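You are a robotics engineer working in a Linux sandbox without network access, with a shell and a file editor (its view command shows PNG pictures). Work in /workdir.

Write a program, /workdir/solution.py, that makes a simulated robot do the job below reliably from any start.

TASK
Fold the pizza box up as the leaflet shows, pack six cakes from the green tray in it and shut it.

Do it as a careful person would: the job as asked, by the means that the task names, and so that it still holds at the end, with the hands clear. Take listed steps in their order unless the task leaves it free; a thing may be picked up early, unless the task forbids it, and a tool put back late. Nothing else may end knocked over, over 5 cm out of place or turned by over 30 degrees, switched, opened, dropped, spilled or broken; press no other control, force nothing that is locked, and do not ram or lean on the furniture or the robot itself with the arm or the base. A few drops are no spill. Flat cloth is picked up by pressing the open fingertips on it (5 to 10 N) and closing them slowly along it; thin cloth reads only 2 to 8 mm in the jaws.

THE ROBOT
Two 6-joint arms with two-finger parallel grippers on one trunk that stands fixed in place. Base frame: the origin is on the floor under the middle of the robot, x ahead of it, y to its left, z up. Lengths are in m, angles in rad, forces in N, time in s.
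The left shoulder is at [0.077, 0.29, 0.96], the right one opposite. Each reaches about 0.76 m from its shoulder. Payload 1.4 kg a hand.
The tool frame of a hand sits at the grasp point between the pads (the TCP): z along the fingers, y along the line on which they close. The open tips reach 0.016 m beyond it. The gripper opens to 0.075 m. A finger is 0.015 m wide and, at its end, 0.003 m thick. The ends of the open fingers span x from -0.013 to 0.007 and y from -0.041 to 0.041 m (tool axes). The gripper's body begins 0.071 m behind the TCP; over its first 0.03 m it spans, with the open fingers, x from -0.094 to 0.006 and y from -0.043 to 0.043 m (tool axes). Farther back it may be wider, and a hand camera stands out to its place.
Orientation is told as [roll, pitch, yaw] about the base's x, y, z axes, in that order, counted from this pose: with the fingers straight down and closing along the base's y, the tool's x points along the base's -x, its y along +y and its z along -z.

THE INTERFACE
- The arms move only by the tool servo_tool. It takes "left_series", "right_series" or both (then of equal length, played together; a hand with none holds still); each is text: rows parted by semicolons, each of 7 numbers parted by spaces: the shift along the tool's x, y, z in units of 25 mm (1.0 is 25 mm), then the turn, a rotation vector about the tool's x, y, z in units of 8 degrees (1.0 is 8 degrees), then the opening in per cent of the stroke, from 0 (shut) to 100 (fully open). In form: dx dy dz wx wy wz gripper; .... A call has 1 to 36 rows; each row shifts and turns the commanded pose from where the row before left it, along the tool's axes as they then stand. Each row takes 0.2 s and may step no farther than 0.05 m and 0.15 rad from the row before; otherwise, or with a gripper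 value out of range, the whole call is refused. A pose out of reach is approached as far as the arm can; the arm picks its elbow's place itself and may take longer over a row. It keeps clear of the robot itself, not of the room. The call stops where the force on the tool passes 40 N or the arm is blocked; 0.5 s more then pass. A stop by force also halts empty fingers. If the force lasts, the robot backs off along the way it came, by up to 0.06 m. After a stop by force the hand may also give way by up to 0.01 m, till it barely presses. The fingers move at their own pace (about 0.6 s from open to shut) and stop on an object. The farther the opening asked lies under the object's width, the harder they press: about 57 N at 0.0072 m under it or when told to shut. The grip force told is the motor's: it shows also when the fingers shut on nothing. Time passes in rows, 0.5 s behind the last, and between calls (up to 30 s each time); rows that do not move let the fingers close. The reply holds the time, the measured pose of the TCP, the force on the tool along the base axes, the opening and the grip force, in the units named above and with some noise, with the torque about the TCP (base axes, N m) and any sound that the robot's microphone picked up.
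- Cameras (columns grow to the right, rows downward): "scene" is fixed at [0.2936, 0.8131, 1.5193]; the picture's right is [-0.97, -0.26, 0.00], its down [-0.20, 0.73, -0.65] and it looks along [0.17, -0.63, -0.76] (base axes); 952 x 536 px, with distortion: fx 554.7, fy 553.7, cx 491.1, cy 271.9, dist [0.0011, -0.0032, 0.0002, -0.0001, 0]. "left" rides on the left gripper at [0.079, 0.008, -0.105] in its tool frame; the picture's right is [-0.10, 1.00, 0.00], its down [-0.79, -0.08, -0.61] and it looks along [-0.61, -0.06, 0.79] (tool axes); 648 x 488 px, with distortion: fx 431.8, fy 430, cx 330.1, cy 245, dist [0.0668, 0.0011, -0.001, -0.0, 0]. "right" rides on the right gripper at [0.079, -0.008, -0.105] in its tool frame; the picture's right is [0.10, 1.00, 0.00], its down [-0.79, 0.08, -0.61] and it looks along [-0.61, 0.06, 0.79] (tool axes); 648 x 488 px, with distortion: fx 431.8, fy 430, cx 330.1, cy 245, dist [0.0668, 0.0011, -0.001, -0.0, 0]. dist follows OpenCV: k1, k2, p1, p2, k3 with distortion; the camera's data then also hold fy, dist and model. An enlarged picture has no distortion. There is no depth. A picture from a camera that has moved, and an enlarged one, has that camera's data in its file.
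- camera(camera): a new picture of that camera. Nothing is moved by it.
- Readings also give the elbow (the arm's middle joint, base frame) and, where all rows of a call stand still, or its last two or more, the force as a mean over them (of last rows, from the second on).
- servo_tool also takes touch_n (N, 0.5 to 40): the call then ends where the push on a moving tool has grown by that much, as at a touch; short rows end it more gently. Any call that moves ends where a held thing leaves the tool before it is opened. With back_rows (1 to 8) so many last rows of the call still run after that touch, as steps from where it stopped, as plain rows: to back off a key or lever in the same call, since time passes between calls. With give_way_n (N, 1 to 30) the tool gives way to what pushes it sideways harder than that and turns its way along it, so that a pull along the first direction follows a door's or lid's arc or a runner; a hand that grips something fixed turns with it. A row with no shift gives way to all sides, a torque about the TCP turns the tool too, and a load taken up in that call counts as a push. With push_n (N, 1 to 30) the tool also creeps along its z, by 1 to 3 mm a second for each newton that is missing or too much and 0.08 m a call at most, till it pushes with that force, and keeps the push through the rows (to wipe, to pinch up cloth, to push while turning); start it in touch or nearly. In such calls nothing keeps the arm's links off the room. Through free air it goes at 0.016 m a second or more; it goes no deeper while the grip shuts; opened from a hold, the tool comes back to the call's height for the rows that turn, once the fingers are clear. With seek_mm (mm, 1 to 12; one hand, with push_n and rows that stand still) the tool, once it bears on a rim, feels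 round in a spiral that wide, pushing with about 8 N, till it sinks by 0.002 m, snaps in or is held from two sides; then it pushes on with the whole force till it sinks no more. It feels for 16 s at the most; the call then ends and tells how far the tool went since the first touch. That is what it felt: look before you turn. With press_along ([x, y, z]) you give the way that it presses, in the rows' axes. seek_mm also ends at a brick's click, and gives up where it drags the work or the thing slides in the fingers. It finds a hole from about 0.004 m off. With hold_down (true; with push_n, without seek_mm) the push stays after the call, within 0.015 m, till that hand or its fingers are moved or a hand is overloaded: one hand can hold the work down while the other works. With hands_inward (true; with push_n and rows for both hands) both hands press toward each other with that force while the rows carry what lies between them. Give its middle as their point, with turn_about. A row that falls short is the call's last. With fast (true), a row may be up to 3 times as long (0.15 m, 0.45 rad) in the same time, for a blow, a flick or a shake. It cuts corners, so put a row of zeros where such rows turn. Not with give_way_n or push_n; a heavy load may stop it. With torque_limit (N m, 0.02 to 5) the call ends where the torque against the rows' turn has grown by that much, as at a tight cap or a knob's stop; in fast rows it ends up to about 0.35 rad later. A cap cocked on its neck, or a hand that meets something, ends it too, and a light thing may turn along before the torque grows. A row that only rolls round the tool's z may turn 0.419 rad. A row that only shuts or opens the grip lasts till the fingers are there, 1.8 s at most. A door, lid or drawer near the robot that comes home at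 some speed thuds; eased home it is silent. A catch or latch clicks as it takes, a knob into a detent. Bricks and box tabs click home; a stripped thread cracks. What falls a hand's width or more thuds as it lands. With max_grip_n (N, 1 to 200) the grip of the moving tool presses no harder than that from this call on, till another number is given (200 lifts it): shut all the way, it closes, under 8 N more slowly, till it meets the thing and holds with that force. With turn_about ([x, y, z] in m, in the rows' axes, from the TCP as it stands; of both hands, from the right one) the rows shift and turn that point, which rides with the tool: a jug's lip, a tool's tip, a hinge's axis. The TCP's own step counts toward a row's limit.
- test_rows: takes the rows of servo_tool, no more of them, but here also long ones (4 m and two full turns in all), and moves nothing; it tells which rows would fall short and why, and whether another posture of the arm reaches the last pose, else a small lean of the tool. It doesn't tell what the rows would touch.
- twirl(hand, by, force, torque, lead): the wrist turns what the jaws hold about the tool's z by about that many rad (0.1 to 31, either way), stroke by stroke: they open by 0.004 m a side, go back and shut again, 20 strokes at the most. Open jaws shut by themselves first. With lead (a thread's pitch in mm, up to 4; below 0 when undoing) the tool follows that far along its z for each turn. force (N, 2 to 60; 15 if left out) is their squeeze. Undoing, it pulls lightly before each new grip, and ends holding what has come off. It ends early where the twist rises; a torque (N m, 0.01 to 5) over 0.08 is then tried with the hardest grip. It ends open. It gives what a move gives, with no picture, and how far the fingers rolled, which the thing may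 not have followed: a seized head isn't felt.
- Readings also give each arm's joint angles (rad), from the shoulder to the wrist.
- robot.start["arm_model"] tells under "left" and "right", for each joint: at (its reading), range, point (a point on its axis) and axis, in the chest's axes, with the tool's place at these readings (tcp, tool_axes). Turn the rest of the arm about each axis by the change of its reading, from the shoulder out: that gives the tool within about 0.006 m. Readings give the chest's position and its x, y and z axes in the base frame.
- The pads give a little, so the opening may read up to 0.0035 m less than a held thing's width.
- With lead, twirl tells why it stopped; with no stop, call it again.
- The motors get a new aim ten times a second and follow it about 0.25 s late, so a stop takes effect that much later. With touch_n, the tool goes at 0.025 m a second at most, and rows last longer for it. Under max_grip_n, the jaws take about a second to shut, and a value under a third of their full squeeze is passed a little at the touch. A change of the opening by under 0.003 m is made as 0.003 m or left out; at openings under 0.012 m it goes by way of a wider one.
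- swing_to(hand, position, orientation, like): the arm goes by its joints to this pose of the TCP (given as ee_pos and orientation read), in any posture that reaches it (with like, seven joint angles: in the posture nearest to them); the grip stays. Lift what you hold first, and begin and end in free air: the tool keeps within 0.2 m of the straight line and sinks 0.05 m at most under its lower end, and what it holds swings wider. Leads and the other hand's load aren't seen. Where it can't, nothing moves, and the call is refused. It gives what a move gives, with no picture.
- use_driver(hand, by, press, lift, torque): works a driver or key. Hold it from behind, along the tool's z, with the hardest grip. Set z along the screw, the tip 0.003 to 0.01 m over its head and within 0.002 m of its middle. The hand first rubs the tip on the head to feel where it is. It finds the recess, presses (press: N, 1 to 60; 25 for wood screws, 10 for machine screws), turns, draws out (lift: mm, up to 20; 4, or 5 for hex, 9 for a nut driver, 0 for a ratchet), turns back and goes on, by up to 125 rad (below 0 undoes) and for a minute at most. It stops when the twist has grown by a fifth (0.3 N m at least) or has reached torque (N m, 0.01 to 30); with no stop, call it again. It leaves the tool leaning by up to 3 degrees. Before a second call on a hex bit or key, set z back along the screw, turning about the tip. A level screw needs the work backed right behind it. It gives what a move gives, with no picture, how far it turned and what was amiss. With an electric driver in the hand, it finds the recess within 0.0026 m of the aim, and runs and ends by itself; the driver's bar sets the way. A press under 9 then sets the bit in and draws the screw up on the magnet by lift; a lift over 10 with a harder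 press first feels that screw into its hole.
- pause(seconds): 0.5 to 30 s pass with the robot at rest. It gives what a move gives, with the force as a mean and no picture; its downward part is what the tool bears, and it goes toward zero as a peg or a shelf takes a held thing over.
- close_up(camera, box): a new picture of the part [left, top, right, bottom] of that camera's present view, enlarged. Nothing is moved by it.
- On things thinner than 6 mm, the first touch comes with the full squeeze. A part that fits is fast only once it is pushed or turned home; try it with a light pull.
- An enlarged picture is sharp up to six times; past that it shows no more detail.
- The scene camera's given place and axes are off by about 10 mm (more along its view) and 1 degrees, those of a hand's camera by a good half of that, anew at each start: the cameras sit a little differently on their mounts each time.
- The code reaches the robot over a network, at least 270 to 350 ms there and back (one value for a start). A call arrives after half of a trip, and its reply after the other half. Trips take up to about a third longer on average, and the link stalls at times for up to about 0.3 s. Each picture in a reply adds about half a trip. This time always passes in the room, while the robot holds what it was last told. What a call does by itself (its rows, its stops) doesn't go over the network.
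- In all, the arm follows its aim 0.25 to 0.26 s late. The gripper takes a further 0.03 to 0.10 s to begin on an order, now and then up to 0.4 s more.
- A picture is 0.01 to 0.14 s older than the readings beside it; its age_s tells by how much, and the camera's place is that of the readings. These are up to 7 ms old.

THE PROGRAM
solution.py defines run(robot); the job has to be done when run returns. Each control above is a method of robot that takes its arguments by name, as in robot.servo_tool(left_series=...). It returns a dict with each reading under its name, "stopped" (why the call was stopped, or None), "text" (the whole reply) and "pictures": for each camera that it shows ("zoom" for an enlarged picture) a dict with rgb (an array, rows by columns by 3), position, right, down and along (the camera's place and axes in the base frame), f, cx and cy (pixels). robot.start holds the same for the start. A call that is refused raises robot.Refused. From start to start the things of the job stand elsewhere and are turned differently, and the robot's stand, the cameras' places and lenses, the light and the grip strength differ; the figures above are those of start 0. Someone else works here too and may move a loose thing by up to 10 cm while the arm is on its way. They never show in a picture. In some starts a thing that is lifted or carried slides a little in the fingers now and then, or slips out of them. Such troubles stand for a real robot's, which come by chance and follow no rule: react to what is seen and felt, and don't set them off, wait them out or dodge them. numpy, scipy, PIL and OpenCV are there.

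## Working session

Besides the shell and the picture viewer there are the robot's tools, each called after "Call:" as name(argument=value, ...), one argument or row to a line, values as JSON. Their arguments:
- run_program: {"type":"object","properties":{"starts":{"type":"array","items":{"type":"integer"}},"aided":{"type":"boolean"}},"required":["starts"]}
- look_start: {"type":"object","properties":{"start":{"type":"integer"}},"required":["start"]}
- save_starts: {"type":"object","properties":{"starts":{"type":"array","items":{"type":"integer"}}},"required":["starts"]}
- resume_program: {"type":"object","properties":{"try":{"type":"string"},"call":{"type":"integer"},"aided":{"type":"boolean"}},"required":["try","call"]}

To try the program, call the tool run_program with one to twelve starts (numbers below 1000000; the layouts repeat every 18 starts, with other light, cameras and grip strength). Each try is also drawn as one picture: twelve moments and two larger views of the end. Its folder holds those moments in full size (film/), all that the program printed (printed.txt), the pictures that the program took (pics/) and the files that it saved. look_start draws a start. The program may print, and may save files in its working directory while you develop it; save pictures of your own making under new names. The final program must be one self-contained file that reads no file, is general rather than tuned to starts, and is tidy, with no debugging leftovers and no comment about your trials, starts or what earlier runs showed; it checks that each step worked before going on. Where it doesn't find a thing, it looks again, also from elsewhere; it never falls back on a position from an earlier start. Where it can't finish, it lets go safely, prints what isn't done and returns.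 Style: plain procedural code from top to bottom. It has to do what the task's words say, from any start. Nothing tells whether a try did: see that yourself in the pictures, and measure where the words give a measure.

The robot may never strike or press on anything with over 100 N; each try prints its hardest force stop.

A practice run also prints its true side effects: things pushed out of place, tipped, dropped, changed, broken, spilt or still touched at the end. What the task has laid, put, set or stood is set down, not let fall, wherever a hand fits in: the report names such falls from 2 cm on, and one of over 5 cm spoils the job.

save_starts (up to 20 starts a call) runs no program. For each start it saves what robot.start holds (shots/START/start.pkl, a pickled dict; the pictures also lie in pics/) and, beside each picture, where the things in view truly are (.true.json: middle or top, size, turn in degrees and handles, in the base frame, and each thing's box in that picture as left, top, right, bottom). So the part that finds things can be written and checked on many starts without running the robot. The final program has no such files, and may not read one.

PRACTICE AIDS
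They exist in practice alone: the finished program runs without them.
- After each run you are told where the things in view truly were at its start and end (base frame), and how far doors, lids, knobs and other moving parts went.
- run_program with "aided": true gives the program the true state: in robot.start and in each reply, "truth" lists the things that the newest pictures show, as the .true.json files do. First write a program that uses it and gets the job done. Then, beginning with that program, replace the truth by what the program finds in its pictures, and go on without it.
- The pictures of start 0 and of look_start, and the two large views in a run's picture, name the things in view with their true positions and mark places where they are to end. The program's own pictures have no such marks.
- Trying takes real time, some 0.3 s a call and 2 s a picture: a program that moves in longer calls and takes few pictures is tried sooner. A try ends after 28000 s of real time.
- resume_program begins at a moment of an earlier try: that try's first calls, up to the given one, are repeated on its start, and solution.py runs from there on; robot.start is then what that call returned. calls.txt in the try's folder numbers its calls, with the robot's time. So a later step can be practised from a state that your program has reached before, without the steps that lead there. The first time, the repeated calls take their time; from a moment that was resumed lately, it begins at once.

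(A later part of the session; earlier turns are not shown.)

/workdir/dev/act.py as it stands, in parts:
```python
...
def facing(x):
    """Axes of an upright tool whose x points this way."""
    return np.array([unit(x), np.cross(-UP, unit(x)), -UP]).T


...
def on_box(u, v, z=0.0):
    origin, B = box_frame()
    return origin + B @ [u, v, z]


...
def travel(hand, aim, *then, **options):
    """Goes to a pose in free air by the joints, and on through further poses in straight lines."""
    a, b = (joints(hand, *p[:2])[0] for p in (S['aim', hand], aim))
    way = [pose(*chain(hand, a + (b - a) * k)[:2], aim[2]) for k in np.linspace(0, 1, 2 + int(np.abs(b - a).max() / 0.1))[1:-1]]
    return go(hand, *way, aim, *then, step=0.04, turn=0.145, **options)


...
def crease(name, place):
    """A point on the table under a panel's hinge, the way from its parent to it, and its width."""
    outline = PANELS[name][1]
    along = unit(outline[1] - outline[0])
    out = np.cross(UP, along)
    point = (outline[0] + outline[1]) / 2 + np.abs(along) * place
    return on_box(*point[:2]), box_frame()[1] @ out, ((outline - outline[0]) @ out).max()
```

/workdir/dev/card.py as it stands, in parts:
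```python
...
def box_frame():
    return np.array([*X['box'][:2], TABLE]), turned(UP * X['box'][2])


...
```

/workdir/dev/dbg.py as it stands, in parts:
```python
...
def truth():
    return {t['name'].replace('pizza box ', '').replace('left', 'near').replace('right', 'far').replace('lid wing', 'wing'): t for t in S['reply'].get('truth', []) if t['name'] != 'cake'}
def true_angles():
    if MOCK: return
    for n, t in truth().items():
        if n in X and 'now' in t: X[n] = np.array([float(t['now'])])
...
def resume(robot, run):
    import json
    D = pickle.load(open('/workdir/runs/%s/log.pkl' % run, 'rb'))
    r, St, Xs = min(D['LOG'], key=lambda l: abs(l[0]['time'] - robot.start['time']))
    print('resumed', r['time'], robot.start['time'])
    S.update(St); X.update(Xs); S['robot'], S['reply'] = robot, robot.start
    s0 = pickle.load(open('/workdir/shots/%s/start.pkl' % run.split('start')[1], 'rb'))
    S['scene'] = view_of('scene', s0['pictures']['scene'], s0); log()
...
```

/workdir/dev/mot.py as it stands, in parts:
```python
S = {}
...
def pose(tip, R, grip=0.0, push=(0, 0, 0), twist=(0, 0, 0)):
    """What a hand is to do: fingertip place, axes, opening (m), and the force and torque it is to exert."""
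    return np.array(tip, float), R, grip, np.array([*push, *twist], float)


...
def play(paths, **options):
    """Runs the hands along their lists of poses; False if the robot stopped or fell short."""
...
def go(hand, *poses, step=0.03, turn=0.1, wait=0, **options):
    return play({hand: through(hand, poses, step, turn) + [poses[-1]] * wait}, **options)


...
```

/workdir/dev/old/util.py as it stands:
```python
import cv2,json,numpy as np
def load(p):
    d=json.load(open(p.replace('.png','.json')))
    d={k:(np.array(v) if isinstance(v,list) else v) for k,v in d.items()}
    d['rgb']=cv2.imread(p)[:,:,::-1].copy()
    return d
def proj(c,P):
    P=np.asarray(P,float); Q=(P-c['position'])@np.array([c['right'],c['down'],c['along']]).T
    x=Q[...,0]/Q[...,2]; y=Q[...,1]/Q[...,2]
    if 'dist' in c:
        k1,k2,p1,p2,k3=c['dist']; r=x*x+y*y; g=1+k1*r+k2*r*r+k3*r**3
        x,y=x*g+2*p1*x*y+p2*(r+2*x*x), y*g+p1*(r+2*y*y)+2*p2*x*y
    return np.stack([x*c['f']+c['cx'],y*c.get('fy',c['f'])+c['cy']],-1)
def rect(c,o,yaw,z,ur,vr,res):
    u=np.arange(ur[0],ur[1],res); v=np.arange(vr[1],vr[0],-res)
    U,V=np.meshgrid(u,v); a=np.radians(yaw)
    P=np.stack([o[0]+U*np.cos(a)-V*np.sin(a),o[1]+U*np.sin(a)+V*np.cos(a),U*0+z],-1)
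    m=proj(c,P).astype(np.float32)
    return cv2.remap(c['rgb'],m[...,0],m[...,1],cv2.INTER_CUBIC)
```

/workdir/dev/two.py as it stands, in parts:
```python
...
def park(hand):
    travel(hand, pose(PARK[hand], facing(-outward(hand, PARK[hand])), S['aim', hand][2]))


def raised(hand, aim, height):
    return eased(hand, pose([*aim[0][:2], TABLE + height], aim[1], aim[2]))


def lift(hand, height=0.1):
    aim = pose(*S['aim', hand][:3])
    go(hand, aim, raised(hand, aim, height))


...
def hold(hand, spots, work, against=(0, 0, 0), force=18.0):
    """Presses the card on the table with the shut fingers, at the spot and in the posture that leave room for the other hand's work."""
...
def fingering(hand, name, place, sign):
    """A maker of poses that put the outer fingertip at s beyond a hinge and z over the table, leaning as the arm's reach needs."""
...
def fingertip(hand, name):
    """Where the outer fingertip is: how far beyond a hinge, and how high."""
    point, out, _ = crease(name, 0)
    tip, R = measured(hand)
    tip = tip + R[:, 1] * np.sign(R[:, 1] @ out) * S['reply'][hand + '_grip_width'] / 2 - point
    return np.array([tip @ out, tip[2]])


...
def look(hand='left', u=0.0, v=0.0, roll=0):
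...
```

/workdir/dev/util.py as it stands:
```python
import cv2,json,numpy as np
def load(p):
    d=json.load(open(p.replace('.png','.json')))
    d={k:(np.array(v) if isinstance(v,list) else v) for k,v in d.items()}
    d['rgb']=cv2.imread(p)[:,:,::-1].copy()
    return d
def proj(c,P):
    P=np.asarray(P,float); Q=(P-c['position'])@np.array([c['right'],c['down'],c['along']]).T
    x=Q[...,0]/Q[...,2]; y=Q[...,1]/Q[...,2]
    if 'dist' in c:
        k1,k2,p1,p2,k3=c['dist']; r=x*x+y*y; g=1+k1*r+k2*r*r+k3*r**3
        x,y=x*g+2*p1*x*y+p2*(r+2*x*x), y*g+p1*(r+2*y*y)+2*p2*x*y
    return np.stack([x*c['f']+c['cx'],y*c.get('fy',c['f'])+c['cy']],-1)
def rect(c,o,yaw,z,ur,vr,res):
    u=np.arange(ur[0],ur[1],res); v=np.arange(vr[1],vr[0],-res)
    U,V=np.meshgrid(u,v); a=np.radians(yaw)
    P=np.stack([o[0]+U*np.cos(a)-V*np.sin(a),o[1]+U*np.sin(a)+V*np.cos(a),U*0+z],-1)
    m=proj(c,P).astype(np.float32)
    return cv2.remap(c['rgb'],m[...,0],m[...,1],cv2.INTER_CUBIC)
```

```bash
cd /workdir; cat dev/see.py dev/mock.py dev/mk.sh dev/ov.py dev/lg.py dev/sheet.py
```

```text
ARM_DOUBT = np.array([0.025, 0.015, 0.015, 0.04, 0.05, 0.08, 0.012, 0.012, 0.012, 0.005, 0.005, 0.005, 0.012, 0.012, 0.012])
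SCENE_DOUBT = np.array([0.01, 0.01, 0.02, 0.018, 0.018, 0.018])
WOBBLE = np.array([0.001, 0.001, 0.001, 0.005, 0.005, 0.005])
BOX_DOUBT = np.array([0.05, 0.05, 0.3])
CUBE = np.array([(x, y, z) for x in (-1, 1) for y in (-1, 1) for z in (-1, 1)])
FINGER = np.array([(0.006, -0.001, 0.001), (0.006, 0.004, 0.001), (-0.012, 0.004, 0.001), (-0.012, -0.001, 0.001), (0.008, -0.003, -0.076),
                   (0.008, 0.027, -0.076), (-0.085, -0.003, -0.072), (-0.085, 0.02, -0.072), (0.008, 0.027, -0.065)])
FINGER_ENDS = np.array([(0.005, -0.0395, 0.0), (0.005, 0.0395, 0.0)])
FINGER_OUTLINES = [[(-50, 62), (-38, 48), (-6, 2), (0, 0), (6, 2), (12, 24), (13, 64)], [(-4, 66), (-8, 24), (-6, 3), (0, 0), (7, 3), (45, 51), (60, 64)]]


def read_pose(reply, hand):
    R = Rotation.from_euler('xyz', reply[hand + '_orientation']).as_matrix() @ DOWN
    return np.array(reply[hand + '_ee_pos']) + R @ TIP, R


def true_pose(hand, tip, R):
    tip, R = chain(hand, joints(hand, tip, R)[0] + X[hand][:6])[:2]
    return tip + X[hand][6:9], R


def blot(view, points):
    hull = cv2.convexHull(np.clip(project(view, points), -9999, 9999).astype(np.int32))
    cv2.fillPoly(view['open'], [hull], 0)
    cv2.polylines(view['open'], [hull], True, 0, 16)


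def view_of(name, picture, reply):
    """A picture with what is needed to place its camera, an image in which card is brighter than table, and a mask of the robot."""
    view = dict(picture, name=name, axes=np.array([picture['right'], picture['down'], picture['along']], float).T)
    view['logs'] = np.log(cv2.GaussianBlur(np.asarray(picture['rgb'], np.float32), (0, 0), 1.0) + 5)
    view['cardness'] = view['logs'] @ np.float32([-0.5, 1.0, 0.5])
    view['open'] = np.zeros(view['cardness'].shape, np.float32)
    view['open'][4:-4, 4:-4] = 1
    if name in HANDS:
        view['tool'] = read_pose(reply, name)
        view['open'][410:] = 0
    for hand in [name] if name in HANDS else HANDS:
        tip, R = true_pose(hand, *read_pose(reply, hand))
        for sign in (-1, 1):
            blot(view, tip + ((FINGER + [0, reply[hand + '_grip_width'] / 2, 0]) * [1, sign, 1]) @ R.T)
        if name == 'scene':
            blot(view, tip + (CUBE * [0.1, 0.075, 0.04] + [0, 0, -0.125]) @ R.T)
            points = [*chain(hand, joints(hand, tip, R)[0])[2][1:5], tip + R @ [-0.044, 0, -0.12]]
                blot(view, np.vstack([a + CUBE * 0.037, b + CUBE * 0.037]))
    return view


def lens(view):
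    """Place and axes of a view's camera under the present estimates."""
    position, axes = np.array(view['position'], float), view['axes']
    seat = X[view['name']][-6:] + X['wobble']
    position, axes = position + axes @ seat[:3], axes @ turned(seat[3:])
    if view['name'] in HANDS:
        tip, R = true_pose(view['name'], *view['tool'])
        change = R @ view['tool'][1].T
        position, axes = tip + change @ (position - view['tool'][0]), change @ axes
    return position, axes


def project(view, points):
    position, axes = lens(view)
    q = (points - position) @ axes
    xy = q[..., :2] / np.maximum(q[..., 2:], 0.01)
    k = view.get('dist', (0, 0))
    r2 = np.minimum((xy ** 2).sum(-1, keepdims=True), 2.0)
    return xy * (1 + k[0] * r2 + k[1] * r2 ** 2) * [view['f'], view.get('fy', view['f'])] + [view['cx'], view['cy']]


def sample(image, pixels):
    flat = np.clip(pixels, -9999, 9999).reshape(-1, pixels.shape[-2], 2).astype(np.float32)
    return cv2.remap(image, flat, None, cv2.INTER_LINEAR, borderMode=cv2.BORDER_REPLICATE).reshape(pixels.shape[:-1] + image.shape[2:])


def visible_rim(view, panels=NAMES):
    """The rim points of these panels, on the face turned to the camera, that no other panel hides."""
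    eye = lens(view)[0]
    turns, shifts = panel_frames()
    eyes = np.einsum('nji,nj->ni', turns, eye - shifts)
    keep = np.isin(RIM_PANEL, [NAMES.index(name) for name in panels])
    points, inward, panel = RIM[keep].copy(), RIM_INWARD[keep], RIM_PANEL[keep]
    points[:, 2] += np.sign(eyes[panel, 2] - HALF_CARD) * HALF_CARD
    world = placed(points, panel)
    seen = np.ones(len(points), bool)
    for k, name in enumerate(NAMES):
        local = (world - shifts[k]) @ turns[k]
        part = (HALF_CARD - local[:, 2]) / (eyes[k, 2] - local[:, 2] + 1e-9)
        seen &= ~((panel != k) & (part > 0) & (part < 1) & inside(PANELS[name][1], local + part[:, None] * (eyes[k] - local)))
    points, inward, panel, world = points[seen], inward[seen], panel[seen], world[seen]
    pixels = project(view, world)
    tangent = project(view, placed(points + np.cross(inward, UP) * 0.001, panel)) - pixels
    normal = tangent[:, ::-1] * [-1, 1] / (np.linalg.norm(tangent, axis=1, keepdims=True) + 1e-9)
    normal *= np.sign(((project(view, placed(points + inward * 0.001, panel)) - pixels) * normal).sum(1, keepdims=True))
    return points, panel, pixels, normal


def edge_strength(view, pixels, normal, width=1.5):
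    """How clearly the picture steps up to card along the normal at these pixels, from 0 to 1."""
    along = normal[..., ::-1] * [-2, 2]
    step = sum(sample(view['cardness'], pixels + normal * width + k * along) - sample(view['cardness'], pixels - normal * width + k * along)
               for k in (-1, 0, 1)) / 3
    step = np.maximum(step, 0)
    return step / (step + 0.15) * sample(view['open'], pixels)


def match(view, reach):
    """Pairs the visible rim points with the picture's edges within reach (pixels)."""
    points, panel, pixels, normal = visible_rim(view)
    if not len(points):
        return view, points, panel, pixels, normal, 0
    offsets = np.arange(-reach, reach + 0.1, 0.5)
    strength = edge_strength(view, pixels[:, None] + normal[:, None] * offsets[:, None], normal[:, None])
    best = (strength * np.exp(-0.5 * (offsets / reach) ** 2 * (reach > 4))).argmax(1)
    good = (strength[np.arange(len(best)), best] > 0.28) & (best > 0) & (best < len(offsets) - 1)
    expected = sample(view['open'], pixels[None]).sum()
    return view, points[good], panel[good], (pixels + normal * offsets[best][:, None])[good], normal[good], expected


def misfit(pairs):
    return np.concatenate([[]] + [((project(view, placed(points, panel)) - pixels) * normal).sum(1) for view, points, panel, pixels, normal, _ in pairs])


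def solve(pairs, priors, scale=1.5, also=list):
    """Adjusts the estimates named in priors (name: (expected value, doubt)) to the paired points."""
    centre, doubt = (np.concatenate([np.broadcast_to(prior[k], X[name].shape) for name, prior in priors.items()]) for k in (0, 1))
    ends = np.cumsum([len(X[name]) for name in priors])[:-1]

    def residual(x):
        X.update(zip(priors, np.split(centre + x * doubt, ends)))
        error = misfit(pairs) / scale
        return np.concatenate([0.5 * np.sign(error) * np.sqrt(np.log1p(error ** 2)), x, also()])

    residual(least_squares(residual, (np.concatenate([X[name] for name in priors]) - centre) / doubt, max_nfev=12, xtol=1e-4).x)


def refine(views, doubts, reaches=(12, 7, 4, 3)):
    priors = {name: (X[name].copy(), doubt) for name, doubt in doubts.items()}
    for reach in reaches:
        solve([match(view, reach) for view in views], priors, max(1.2, reach / 3))


def support(view):
    """How many rim points lie on edges of the picture, and what part of those in view that is."""
    pairs = match(view, 3)
    count = (np.abs(misfit([pairs])) < 2).sum()
    return count, count / max(pairs[-1], 1)


def search_box(view, shift, turn, step):
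    """Puts the box where its rim fits the picture best, within this shift and turn."""
    points, panel, _, normal = visible_rim(view)
    pick = slice(None, None, 2)
    centre = box_frame()[0]
    world = placed(points, panel)[pick] - centre
    blur = np.clip(0.4 * step * view['f'] / np.linalg.norm(lens(view)[0] - centre), 1.5, 8)
    soft = cv2.GaussianBlur(view['cardness'], (0, 0), blur)
    slope = np.dstack(np.gradient(soft)[::-1]) * (2.5 * blur * view['open'][..., None])
    slope = (slope / (np.linalg.norm(slope, axis=2, keepdims=True) + 0.15)).astype(np.float32)
    steps = np.arange(-round(shift / step), round(shift / step) + 1) * step
    shifts = np.stack(np.meshgrid(steps, steps, [0.0]), -1).reshape(-1, 3)
    best = -1
    for angle in np.arange(-round(turn / step / 4), round(turn / step / 4) + 1) * step * 4:
        base = centre + world @ turned(UP * angle).T
        direction = normal[pick] @ turned(UP * angle)[:2, :2]
        score = np.maximum((sample(slope, project(view, base + shifts[:, None])) * direction).sum(-1), -0.1).sum(1)
        if score.max() > best:
            best, change = score.max(), [*shifts[score.argmax()][:2], angle]
    X['box'] = X['box'] + change


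def finger_pixels(hand, views):
    """Where the ends of the open fingers are in that hand's pictures."""
    slopes = [np.sqrt(sum((d ** 2).sum(2) for d in np.gradient(view['logs'], axis=(0, 1)))) for view in views]
    edges = sum(slope / (slope + 0.05) for slope in slopes).astype(np.float32)
    tip, R = true_pose(hand, *views[0]['tool'])
    sign = 1 if hand == 'left' else -1
    found = []
    for outline, (x, y) in zip(FINGER_OUTLINES[::sign], project(views[0], tip + FINGER_ENDS @ R.T).astype(int)):
        pattern = cv2.polylines(np.zeros((141, 141), np.float32), [np.int32(np.multiply(outline, [sign, 1]) + 70)], False, 1, 2)
        score = cv2.filter2D(edges, -1, pattern - cv2.GaussianBlur(pattern, (0, 0), 3))[y - 60:y + 61, x - 60:x + 61]
        found.append(np.add(cv2.minMaxLoc(score)[3], [x - 60, y - 60]))
    return np.array(found)


def calibrate(hand, replies, scene):
    """Finds the arm's errors from its pictures of its fingers and the box; returns the part of the rim points that agree."""
    views = [view_of(hand, reply['pictures'][hand], reply) for reply in replies]
    ends = finger_pixels(hand, views)

    def fingers():
        tip, R = true_pose(hand, *views[0]['tool'])
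        return (project(views[0], tip + FINGER_ENDS @ R.T) - ends).ravel() / 1.5

    priors = {hand: (0, ARM_DOUBT)}
    solve([], priors, also=fingers)
    views = [view_of(hand, reply['pictures'][hand], reply) for reply in replies]
    pairs = [match(scene, 3)] if scene else []
    if scene:
        priors.update(box=(X['box'].copy(), BOX_DOUBT), scene=(0, SCENE_DOUBT))
    for view in views:
        box = X['box']
        search_box(view, 0.04, 0.16, 0.005)
        refine([view], {'box': BOX_DOUBT, 'wobble': WOBBLE * 8}, (16, 10, 6, 3))
        if support(view)[1] > 0.6:
            pairs.append(match(view, 3))
        X['box'], X['wobble'] = box, np.zeros(6)
        for scale in (20, 3):
            solve(pairs, priors, scale, fingers)
    solve(pairs[:bool(scene)] + [match(view, 5) for view in views], priors, also=fingers)
    return np.mean([support(view)[1] for view in views])
"""dry run: perfect arms, the box is drawn where the program believes it is"""
import sys,pickle,os,numpy as np,cv2
from scipy.spatial.transform import Rotation as Ro
os.chdir('/tmp'); G={'__name__':'sol'}; exec(compile(open('/workdir/solution.py').read(),'solution.py','exec'),G)
class Robot:
    class Refused(Exception): pass
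    def __init__(s,k):
        s.start=pickle.load(open(f'/workdir/shots/{k}/start.pkl','rb')); s.start.pop('truth',None); s.r={k:v for k,v in s.start.items() if k!='pictures'}; s.r.update(text='',stopped=None); s.t=0; s.n=0; s.pics=0
    def servo_tool(s,**k):
        s.n+=1
        for h in G['HANDS']:
            if h+'_series' in k:
                tip,R=G['read_pose'](s.r,h); p=tip-R@G['TIP']; rows=k[h+'_series'].split(';'); assert len(rows)<=36
                for row in rows:
                    x=np.array(row.split(),float); assert np.isfinite(x).all(); p=p+R@x[:3]*.025; R=R@G['turned'](np.radians(x[3:6]*8))
                s.r=dict(s.r,**{h+'_ee_pos':list(p),h+'_orientation':list(Ro.from_matrix(R@G['DOWN'].T).as_euler('xyz')),h+'_grip_width':x[6]*.00075})
        s.t+=len(rows)*.2+.9; s.r['time']=s.t; return dict(s.r,pictures={})
    def draw(s,c,name):
        im=np.zeros_like(c['rgb']); im[:]=(120,80,50); v=G['view_of'](name,dict(c,rgb=im),s.r); eye=G['lens'](v)[0]
        P=[G['placed'](o,np.full(len(o),k)) for k,(_,o) in enumerate(G['PANELS'].values())]
        for p in sorted(P,key=lambda p:-np.linalg.norm(p.mean(0)-eye)+10*p[:,2].mean()):
            n=G['unit'](np.cross(p[1]-p[0],p[-1]-p[0])); cv2.fillPoly(im,[np.clip(G['project'](v,p),-9999,9999).round().astype(np.int32)],tuple(float(a*(.75+.25*abs(n[2]))) for a in (200,170,120)))
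        if name!='scene':
            tip,R=G['read_pose'](s.r,name)
            for o,q in zip(G['FINGER_OUTLINES'][::1 if name=='left' else -1],G['project'](dict(v,name='scene'),tip+G['FINGER_ENDS']@R.T)): cv2.fillPoly(im,[np.int32(np.multiply(o,[1 if name=='left' else -1,1])+q)],(30,30,30))
        s.pics+=1; s.t+=.6; return dict(c,rgb=im)
    def camera(s,camera):
        c=dict(s.start['pictures'][camera])
        if camera!='scene':
            t0,R0=G['read_pose'](s.start,camera); t,R=G['read_pose'](s.r,camera); C=R@R0.T
            c['position']=t+C@(np.array(c['position'])-t0)
            for k in ('right','down','along'): c[k]=C@c[k]
        return dict(text='',stopped=None,pictures={camera:s.draw(c,camera)})
    def close_up(s,camera,box):
        c=dict(s.start['pictures'][camera]); k=952/(box[2]-box[0]); c.update(f=c['f']*k,fy=c['f']*k,cx=(c['cx']-box[0])*k,cy=(c['cy']-box[1])*k,dist=(0,0))
        return dict(text='',stopped=None,pictures={'zoom':s.draw(c,camera)})
    def pause(s,seconds): s.t+=seconds; return dict(s.r,pictures={})
G['dump']=lambda:None; G['MOCK']=True; G['show']=G['info']=lambda t='',*a:print('-',t)
real_measured=G['measured']; G['measured']=lambda h: G['S']['aim',h][:2] if ('aim',h) in G['S'] and np.abs(G['S']['aim',h][3]).max()>0 else real_measured(h)
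r=Robot(int(sys.argv[1]) if len(sys.argv)>1 else 3)
def fake(robot,run):
    D=pickle.load(open('/workdir/runs/%s/log.pkl'%run,'rb')); T=float([l.split()[1] for l in open('/workdir/runs/%s/calls.txt'%run) if l.split()[0]==sys.argv[2]][0])
    rr=min(D['LOG'],key=lambda l:abs(l[0]['time']-T))[0]; robot.start=dict(rr,pictures=robot.start['pictures']) ; s0=robot.start; robot.r=dict(rr,text='',stopped=None); robot.t=T; real(robot,run); robot.start=pickle.load(open(f'/workdir/shots/{sys.argv[1]}/start.pkl','rb'))
if len(sys.argv)>2: real=G['resume']; G['resume']=fake
G['run'](r); print('mock: time %.0f calls %d pics %d'%(r.t,r.n,r.pics))
#!/bin/bash
cd /workdir; cat dev/kin.py dev/card.py dev/see.py dev/mot.py dev/act.py dev/dbg.py dev/two.py dev/$1 > solution.py; python3 -m py_compile solution.py
"""offline helpers: pictures of a run with the logged state"""
import sys,pickle,glob,json
exec(open('/workdir/solution.py').read())
def pictures(run):
    run=sorted(glob.glob('/workdir/runs/%s*'%run))[-1]; D=pickle.load(open(run+'/log.pkl','rb'))
    F=[f for f in sorted(glob.glob(run+'/pics/*.png'),key=lambda f:int(f.split('/')[-1].split('_')[0])) if not f.split('/')[-1].startswith('000')]
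    F=F[-len(D['PICS']):]; out=[]
    for f,(name,r,St,Xs) in zip(F,D['PICS']):
        c={k:np.array(v) if isinstance(v,list) else v for k,v in json.load(open(f.replace('.png','.json'))).items()}; c['rgb']=cv2.imread(f)[:,:,::-1].copy()
        out.append((name,dict(r,pictures={name:c}),St,Xs,f))
    return out
def overlay(view,label='',W=500,fit=True):
    im=np.ascontiguousarray(view['rgb'][:,:,::-1]).copy(); im=np.clip(im*np.clip(130/np.median(im),0.8,2.5),0,255).astype(np.uint8); im[view['open']==0]=im[view['open']==0]*0.75
    _,_,px,n=visible_rim(view)
    s=edge_strength(view,px[None],n[None])[0]
    for p,k in zip(px,s):
        if abs(p).max()<3000: cv2.circle(im,(int(p[0]*8),int(p[1]*8)),12,(0,255,0) if k>0.28 else (0,0,255),-1,cv2.LINE_AA,3)
    im=cv2.resize(im,(W,W*im.shape[0]//im.shape[1]),interpolation=cv2.INTER_AREA); cv2.putText(im,label,(5,18),0,.55,(255,255,0),2); return im
def sheet(I,cols=3):
    H=max(i.shape[0] for i in I); I=[cv2.copyMakeBorder(i,0,H-i.shape[0],0,0,0) for i in I]
    while len(I)%cols: I.append(I[0]*0)
    cv2.imwrite('/tmp/a.png',np.vstack([np.hstack(I[k:k+cols]) for k in range(0,len(I),cols)]))
import sys,pickle,glob
exec(open('/workdir/solution.py').read())
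run=sorted(glob.glob('/workdir/runs/%s*'%sys.argv[1]))[-1]; D=pickle.load(open(run+'/log.pkl','rb')); t0,t1=float(sys.argv[2]),float(sys.argv[3])
for r,St,Xs in D['LOG']:
    if t0<=r['time']<=t1:
        S.update(St); X.update(Xs); S['reply']=r; show(str(r['stopped'] or '')[:30],sys.argv[4].split(','))
import cv2,numpy as np,glob,sys
run=sorted(glob.glob('/workdir/runs/%s*'%(sys.argv[1] if sys.argv[1]!='l' else '')))[-1]
pat=sys.argv[2] if len(sys.argv)>2 else 'zoom'
F=[f for f in sorted(glob.glob(run+'/pics/*.png'),key=lambda f:int(f.split('/')[-1].split('_')[0])) if any(p in f.split('/')[-1] for p in pat.split(','))]
if len(sys.argv)>3: F=eval('F['+sys.argv[3]+']') if ':' in sys.argv[3] else [F[int(i)] for i in sys.argv[3].split(',')]
cols=int(sys.argv[4]) if len(sys.argv)>4 else 3
W=int(sys.argv[5]) if len(sys.argv)>5 else 1500//cols
I=[]
for f in F:
    im=cv2.imread(f); im=cv2.resize(im,(W,int(im.shape[0]*W/im.shape[1])),interpolation=cv2.INTER_AREA)
    cv2.putText(im,f.split('/')[-1][:-4],(5,18),0,.55,(0,0,255),2); I.append(im)
H=max(i.shape[0] for i in I); I=[cv2.copyMakeBorder(i,0,H-i.shape[0],0,0,0) for i in I]
while len(I)%cols: I.append(I[0]*0)
cv2.imwrite('/tmp/a.png',np.vstack([np.hstack(I[k:k+cols]) for k in range(0,len(I),cols)])); print(run,len(F))
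```

View /workdir/start0/pics/000_scene.png

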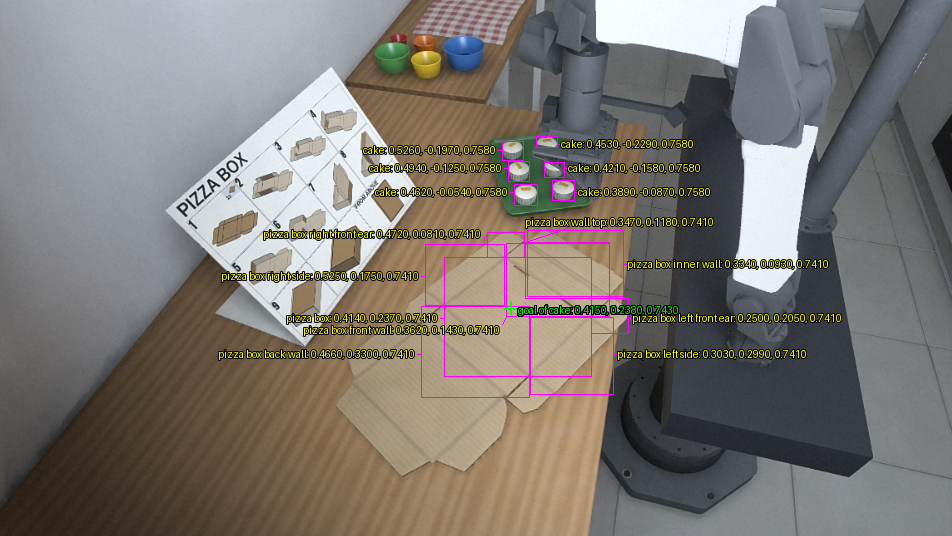

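```bash
cd /workdir; cat > dev/e15.py <<'EOF'


def line(hand, name, *more):
    out = crease(name, 0)[1]; F = S['reply'][hand + '_wrist_force']; T = truth()
    print('  ', np.round(fingertip(hand, name) * 1000), 'F %.1f %.1f' % (F @ out, F[2]), 'NS', T.get('near side', {}).get('now'), 'FS', T.get('far side', {}).get('now'), 'tilt', T.get('pizza box', {}).get('tilt'), *more)


def run(robot):
    resume(robot, '024_start3'); true_angles(); W = 0.051
    travel('left', raised('left', pose(on_box(0.12, 0.12), facing(-box_frame()[1][:, 1])), 0.14))
    at = fingering('left', 'far side', -0.02, 1); N = 11
    travel('left', at(W + 0.009, 0.06))
    hold('right', [(-0.05, -0.04), (0, -0.05), (0.03, -0.06)], [at(W, 0), at(0, 0.04)], box_frame()[1][:, 0] * 5)
    go('left', at(W + 0.009, 0.012), at(W + 0.009, 0), at(W + 0.009, 0, 0, 3), at(W - 0.003, 0, 3, 2), at(W - 0.003, 0, N, 2), step=0.005, wait=2); line('left', 'far side')
    arc = lambda a, n, t: at((W - 0.004) * np.cos(a), W * np.sin(a), n * np.cos(a) + t * np.sin(a), n * np.sin(a) - t * np.cos(a))
    way = [at(W - 0.003, 0, N, 0)] + [arc(np.radians(a), N * np.cos(np.radians(a)), min(4, 0.5 + 0.29 * a)) for a in np.arange(0, 61, 2)]
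    for i in range(0, len(way), 4):
        play({'left': way[i:i + 4]}); line('left', 'far side')
    go('left', at(0.03, 0.045, 2), at(0.065, 0.04), step=0.012); line('left', 'far side')
    lift('left'); lift('right'); park('right'); look('left')
EOF
sh dev/mk.sh e15.py; python3 dev/mock.py 3 46
```

```text
resumed 128.9 128.9
hold right [-50. -40.   3.] [ 0.98  1.    1.32  0.3   0.27 -1.07] apart 50 margin 0.52
   [48.  0.] F -1.0 -0.7 NS 0.4 FS 0.4 tilt 0
   [47.  4.] F -1.0 -0.7 NS 0.4 FS 0.4 tilt 0
   [46. 11.] F -1.0 -0.7 NS 0.4 FS 0.4 tilt 0
   [44. 17.] F -1.0 -0.7 NS 0.4 FS 0.4 tilt 0
   [41. 24.] F -1.0 -0.7 NS 0.4 FS 0.4 tilt 0
   [38. 30.] F -1.0 -0.7 NS 0.4 FS 0.4 tilt 0
   [34. 35.] F -1.0 -0.7 NS 0.4 FS 0.4 tilt 0
   [29. 40.] F -1.0 -0.7 NS 0.4 FS 0.4 tilt 0
   [23. 44.] F -1.0 -0.7 NS 0.4 FS 0.4 tilt 0
   [65. 39.] F -1.0 -0.7 NS 0.4 FS 0.4 tilt 0
- look [412.4 229.1   6.6] 0.85
mock: time 177 calls 18 pics 1
```

Call:
resume_program(
  try="024_start3",
  call=47,
  aided=true,
)

```text
start 3: the program ran to its end; ended at 177 s after 19 calls; force stops 0; side effects: none; picture: runs/034_start3/film.png
truly, at the start (base frame, m): pizza box middle [0.435, 0.186, 0.741], turned 6.0 degrees; cake middle [0.452, -0.251, 0.758], turned -1.0 degrees; pizza box inside top [0.435, 0.188, 0.743], turned 6.0 degrees; cake middle [0.454, -0.173, 0.758], turned -1.0 degrees; cake middle [0.376, -0.093, 0.758], turned -1.0 degrees; cake middle [0.374, -0.171, 0.758], turned -1.0 degrees; cake middle [0.372, -0.249, 0.758], turned -1.0 degrees; cake middle [0.456, -0.095, 0.758], turned -1.0 degrees; green tray middle [0.414, -0.172, 0.747], turned -1.0 degrees; pizza box left front ear middle [0.32, 0.066, 0.741], turned to -0.0 degrees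 (shut 90.0, open 0.0); pizza box left side middle [0.308, 0.173, 0.741], turned to 0.0 degrees (shut 90.0, open 0.0); pizza box front wall middle [0.446, 0.08, 0.741], turned to -0.0 degrees (shut 90.0, open 0.0); pizza box wall top middle [0.449, 0.051, 0.741], turned to -0.0 degrees (shut 90.0, open 0.0); pizza box left back ear middle [0.297, 0.279, 0.741], turned to 0.0 degrees (shut 90.0, open 0.0); pizza box inner wall middle [0.452, 0.023, 0.741], turned to -0.0 degrees (shut 90.0, open 0.0); pizza box back wall middle [0.424, 0.293, 0.741], turned to -0.0 degrees (shut 90.0, open 0.0)
truly, at the end (base frame, m): pizza box middle [0.415, 0.237, 0.741], turned 8.0 degrees; cake middle [0.452, -0.251, 0.758], turned -1.0 degrees; pizza box inside top [0.414, 0.239, 0.743], turned 8.0 degrees; cake middle [0.454, -0.173, 0.758], turned -1.0 degrees; cake middle [0.376, -0.093, 0.758], turned -1.0 degrees; cake middle [0.374, -0.171, 0.758], turned -1.0 degrees; cake middle [0.372, -0.249, 0.758], turned -1.0 degrees; cake middle [0.456, -0.095, 0.758], turned -1.0 degrees; green tray middle [0.414, -0.172, 0.747], turned -1.0 degrees; pizza box left side middle [0.289, 0.219, 0.742], turned to 0.4 degrees (shut 90.0, open 0.0); pizza box back wall middle [0.399, 0.343, 0.741], turned to 0.0 degrees (shut 90.0, open 0.0); pizza box front wall middle [0.431, 0.131, 0.742], turned to 0.1 degrees (shut 90.0, open 0.0); pizza box left back ear middle [0.273, 0.324, 0.742], turned to 0.3 degrees (shut 90.0, open 0.0); pizza box right side middle [0.539, 0.256, 0.751], turned to 22.6 degrees (shut 90.0, open 0.0); pizza box wall top middle [0.435, 0.103, 0.742], turned to -0.0 degrees (shut 90.0, open 0.0); pizza box left front ear middle [0.305, 0.112, 0.742], turned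 to 0.2 degrees (shut 90.0, open 0.0)
truly, parts that move: pizza box left front ear turns from 90 (shut) to 0 (open) degrees: -0 at the start, -0 to 0.2 on the way, 0.2 at the end; pizza box left side turns from 90 (shut) to 0 (open) degrees: 0 at the start, 0 to 0.4 on the way, 0.4 at the end; pizza box front wall turns from 90 (shut) to 0 (open) degrees: -0 at the start, -0 to 0.1 on the way, 0.1 at the end; pizza box wall top turns from 90 (shut) to 0 (open) degrees: -0 at the start, -0 to -0 on the way, -0 at the end; pizza box left back ear turns from 90 (shut) to 0 (open) degrees: 0 at the start, 0 to 0.3 on the way, 0.3 at the end; pizza box inner wall turns from 90 (shut) to 0 (open) degrees: -0 at the start, -0 to -0 on the way, -0 at the end; pizza box back wall turns from 90 (shut) to 0 (open) degrees: -0 at the start, -0 to -0 on the way, 0 at the end; pizza box left lid wing turns from 90 (shut) to 0 (open) degrees: 0.1 at the start, 0.1 to 0.1 on the way, 0.1 at the end
resumed 128.9 129.3
  >> taken
hold right [-50. -40.   3.] [ 0.98  1.    1.32  0.3   0.27 -1.07] apart 50 margin 0.52
   [47. -2.] F 12.1 0.6 NS 0.4 FS 0.3 tilt 0
   [46.  1.] F 12.6 -1.7 NS 0.4 FS 2.7 tilt 0
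   [45.  8.] F 12.7 -2.1 NS 0.4 FS 10.4 tilt 0
   [44. 11.] F 12.1 -1.5 NS 0.4 FS 14.1 tilt 0
   [43. 14.] F 12.2 -2.6 NS 0.4 FS 17.3 tilt 0
   [40. 22.] F 13.8 -0.8 NS 0.4 FS 27.1 tilt 0
   [36. 28.] F 11.7 0.2 NS 0.4 FS 36.0 tilt 0
   [32. 34.] F 9.9 0.9 NS 0.4 FS 44.5 tilt 0
   [27. 38.] F 8.1 1.5 NS 0.4 FS 51.7 tilt 0
   [67. 41.] F -0.3 0.2 NS 0.4 FS 22.6 tilt 0
look [411.  232.9   7.9] 0.95 t=177 box [0.415, 0.237] 8.0/0 FS=23
```

```bash
cd /workdir; cat dev/lay.py; python3 dev/lay.py; python3 - <<'EOF'
import json,numpy as np
for k in range(18):
    T=json.load(open(f'/workdir/shots/{k}/pics/000_scene.true.json')) if True else 0
    T=T if isinstance(T,list) else T.get('things',T)
    b=[t for t in T if t['name']=='pizza box']; g=[t for t in T if 'tray' in t['name']]
    print(k,[(np.round(t['centre'][:2],3).tolist(),t['yaw']) for t in b+g])
EOF
```

```text
import sys; sys.path.insert(0,'dev')
from util import *
I=[]
for i in range(18):
    c=load(f'shots/{i}/pics/000_scene.png')
    im=rect(c,[0,0],0,0.741,(0.0,0.9),(-0.5,0.75),0.003)[:,:,::-1].copy()
    g=np.clip(110/np.median(im[im>0]),0.8,3); im=np.clip(im*g,0,255).astype(np.uint8)
    P=lambda x,y:(int(x/0.003),int((0.75-y)/0.003))
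    for s in (1,-1):
        cv2.circle(im,P(0.06,0.3*s),3,(0,0,255),-1); cv2.circle(im,P(0.06,0.3*s),180,(0,0,255),1)
    cv2.putText(im,str(i),(5,25),0,.8,(0,255,255),2)
    I.append(im)
cv2.imwrite('/tmp/a.png',np.vstack([np.hstack(I[k:k+6]) for k in range(0,18,6)]))
0 [([0.414, 0.237], -29.0)]
1 [([0.507, 0.235], 19.0), ([0.545, -0.171], -91.0)]
2 [([0.396, 0.123], 17.0), ([0.351, -0.259], -146.0)]
3 [([0.435, 0.186], 6.0), ([0.414, -0.172], -1.0)]
4 [([0.489, 0.273], -5.0), ([0.494, -0.113], -58.0)]
5 [([0.493, 0.153], 8.0), ([0.484, -0.235], 1.0)]
6 [([0.46, 0.164], 18.0), ([0.42, -0.198], 97.0)]
7 [([0.417, 0.197], -2.0), ([0.43, -0.146], -135.0)]
8 [([0.434, 0.252], 27.0), ([0.351, -0.077], 121.0)]
9 [([0.457, 0.042], -20.0), ([0.459, -0.293], -116.0)]
10 [([0.46, 0.209], -19.0), ([0.418, -0.221], -101.0)]
11 [([0.358, 0.257], -18.0), ([0.378, -0.109], -70.0)]
12 [([0.39, 0.241], -6.0)]
13 [([0.354, 0.139], -16.0), ([0.35, -0.252], 158.0)]
14 [([0.398, 0.276], -9.0), ([0.427, -0.163], 89.0)]
15 [([0.48, 0.308], 8.0)]
16 [([0.448, 0.204], 4.0)]
17 [([0.348, 0.176], -9.0), ([0.386, -0.189], 103.0)]
```

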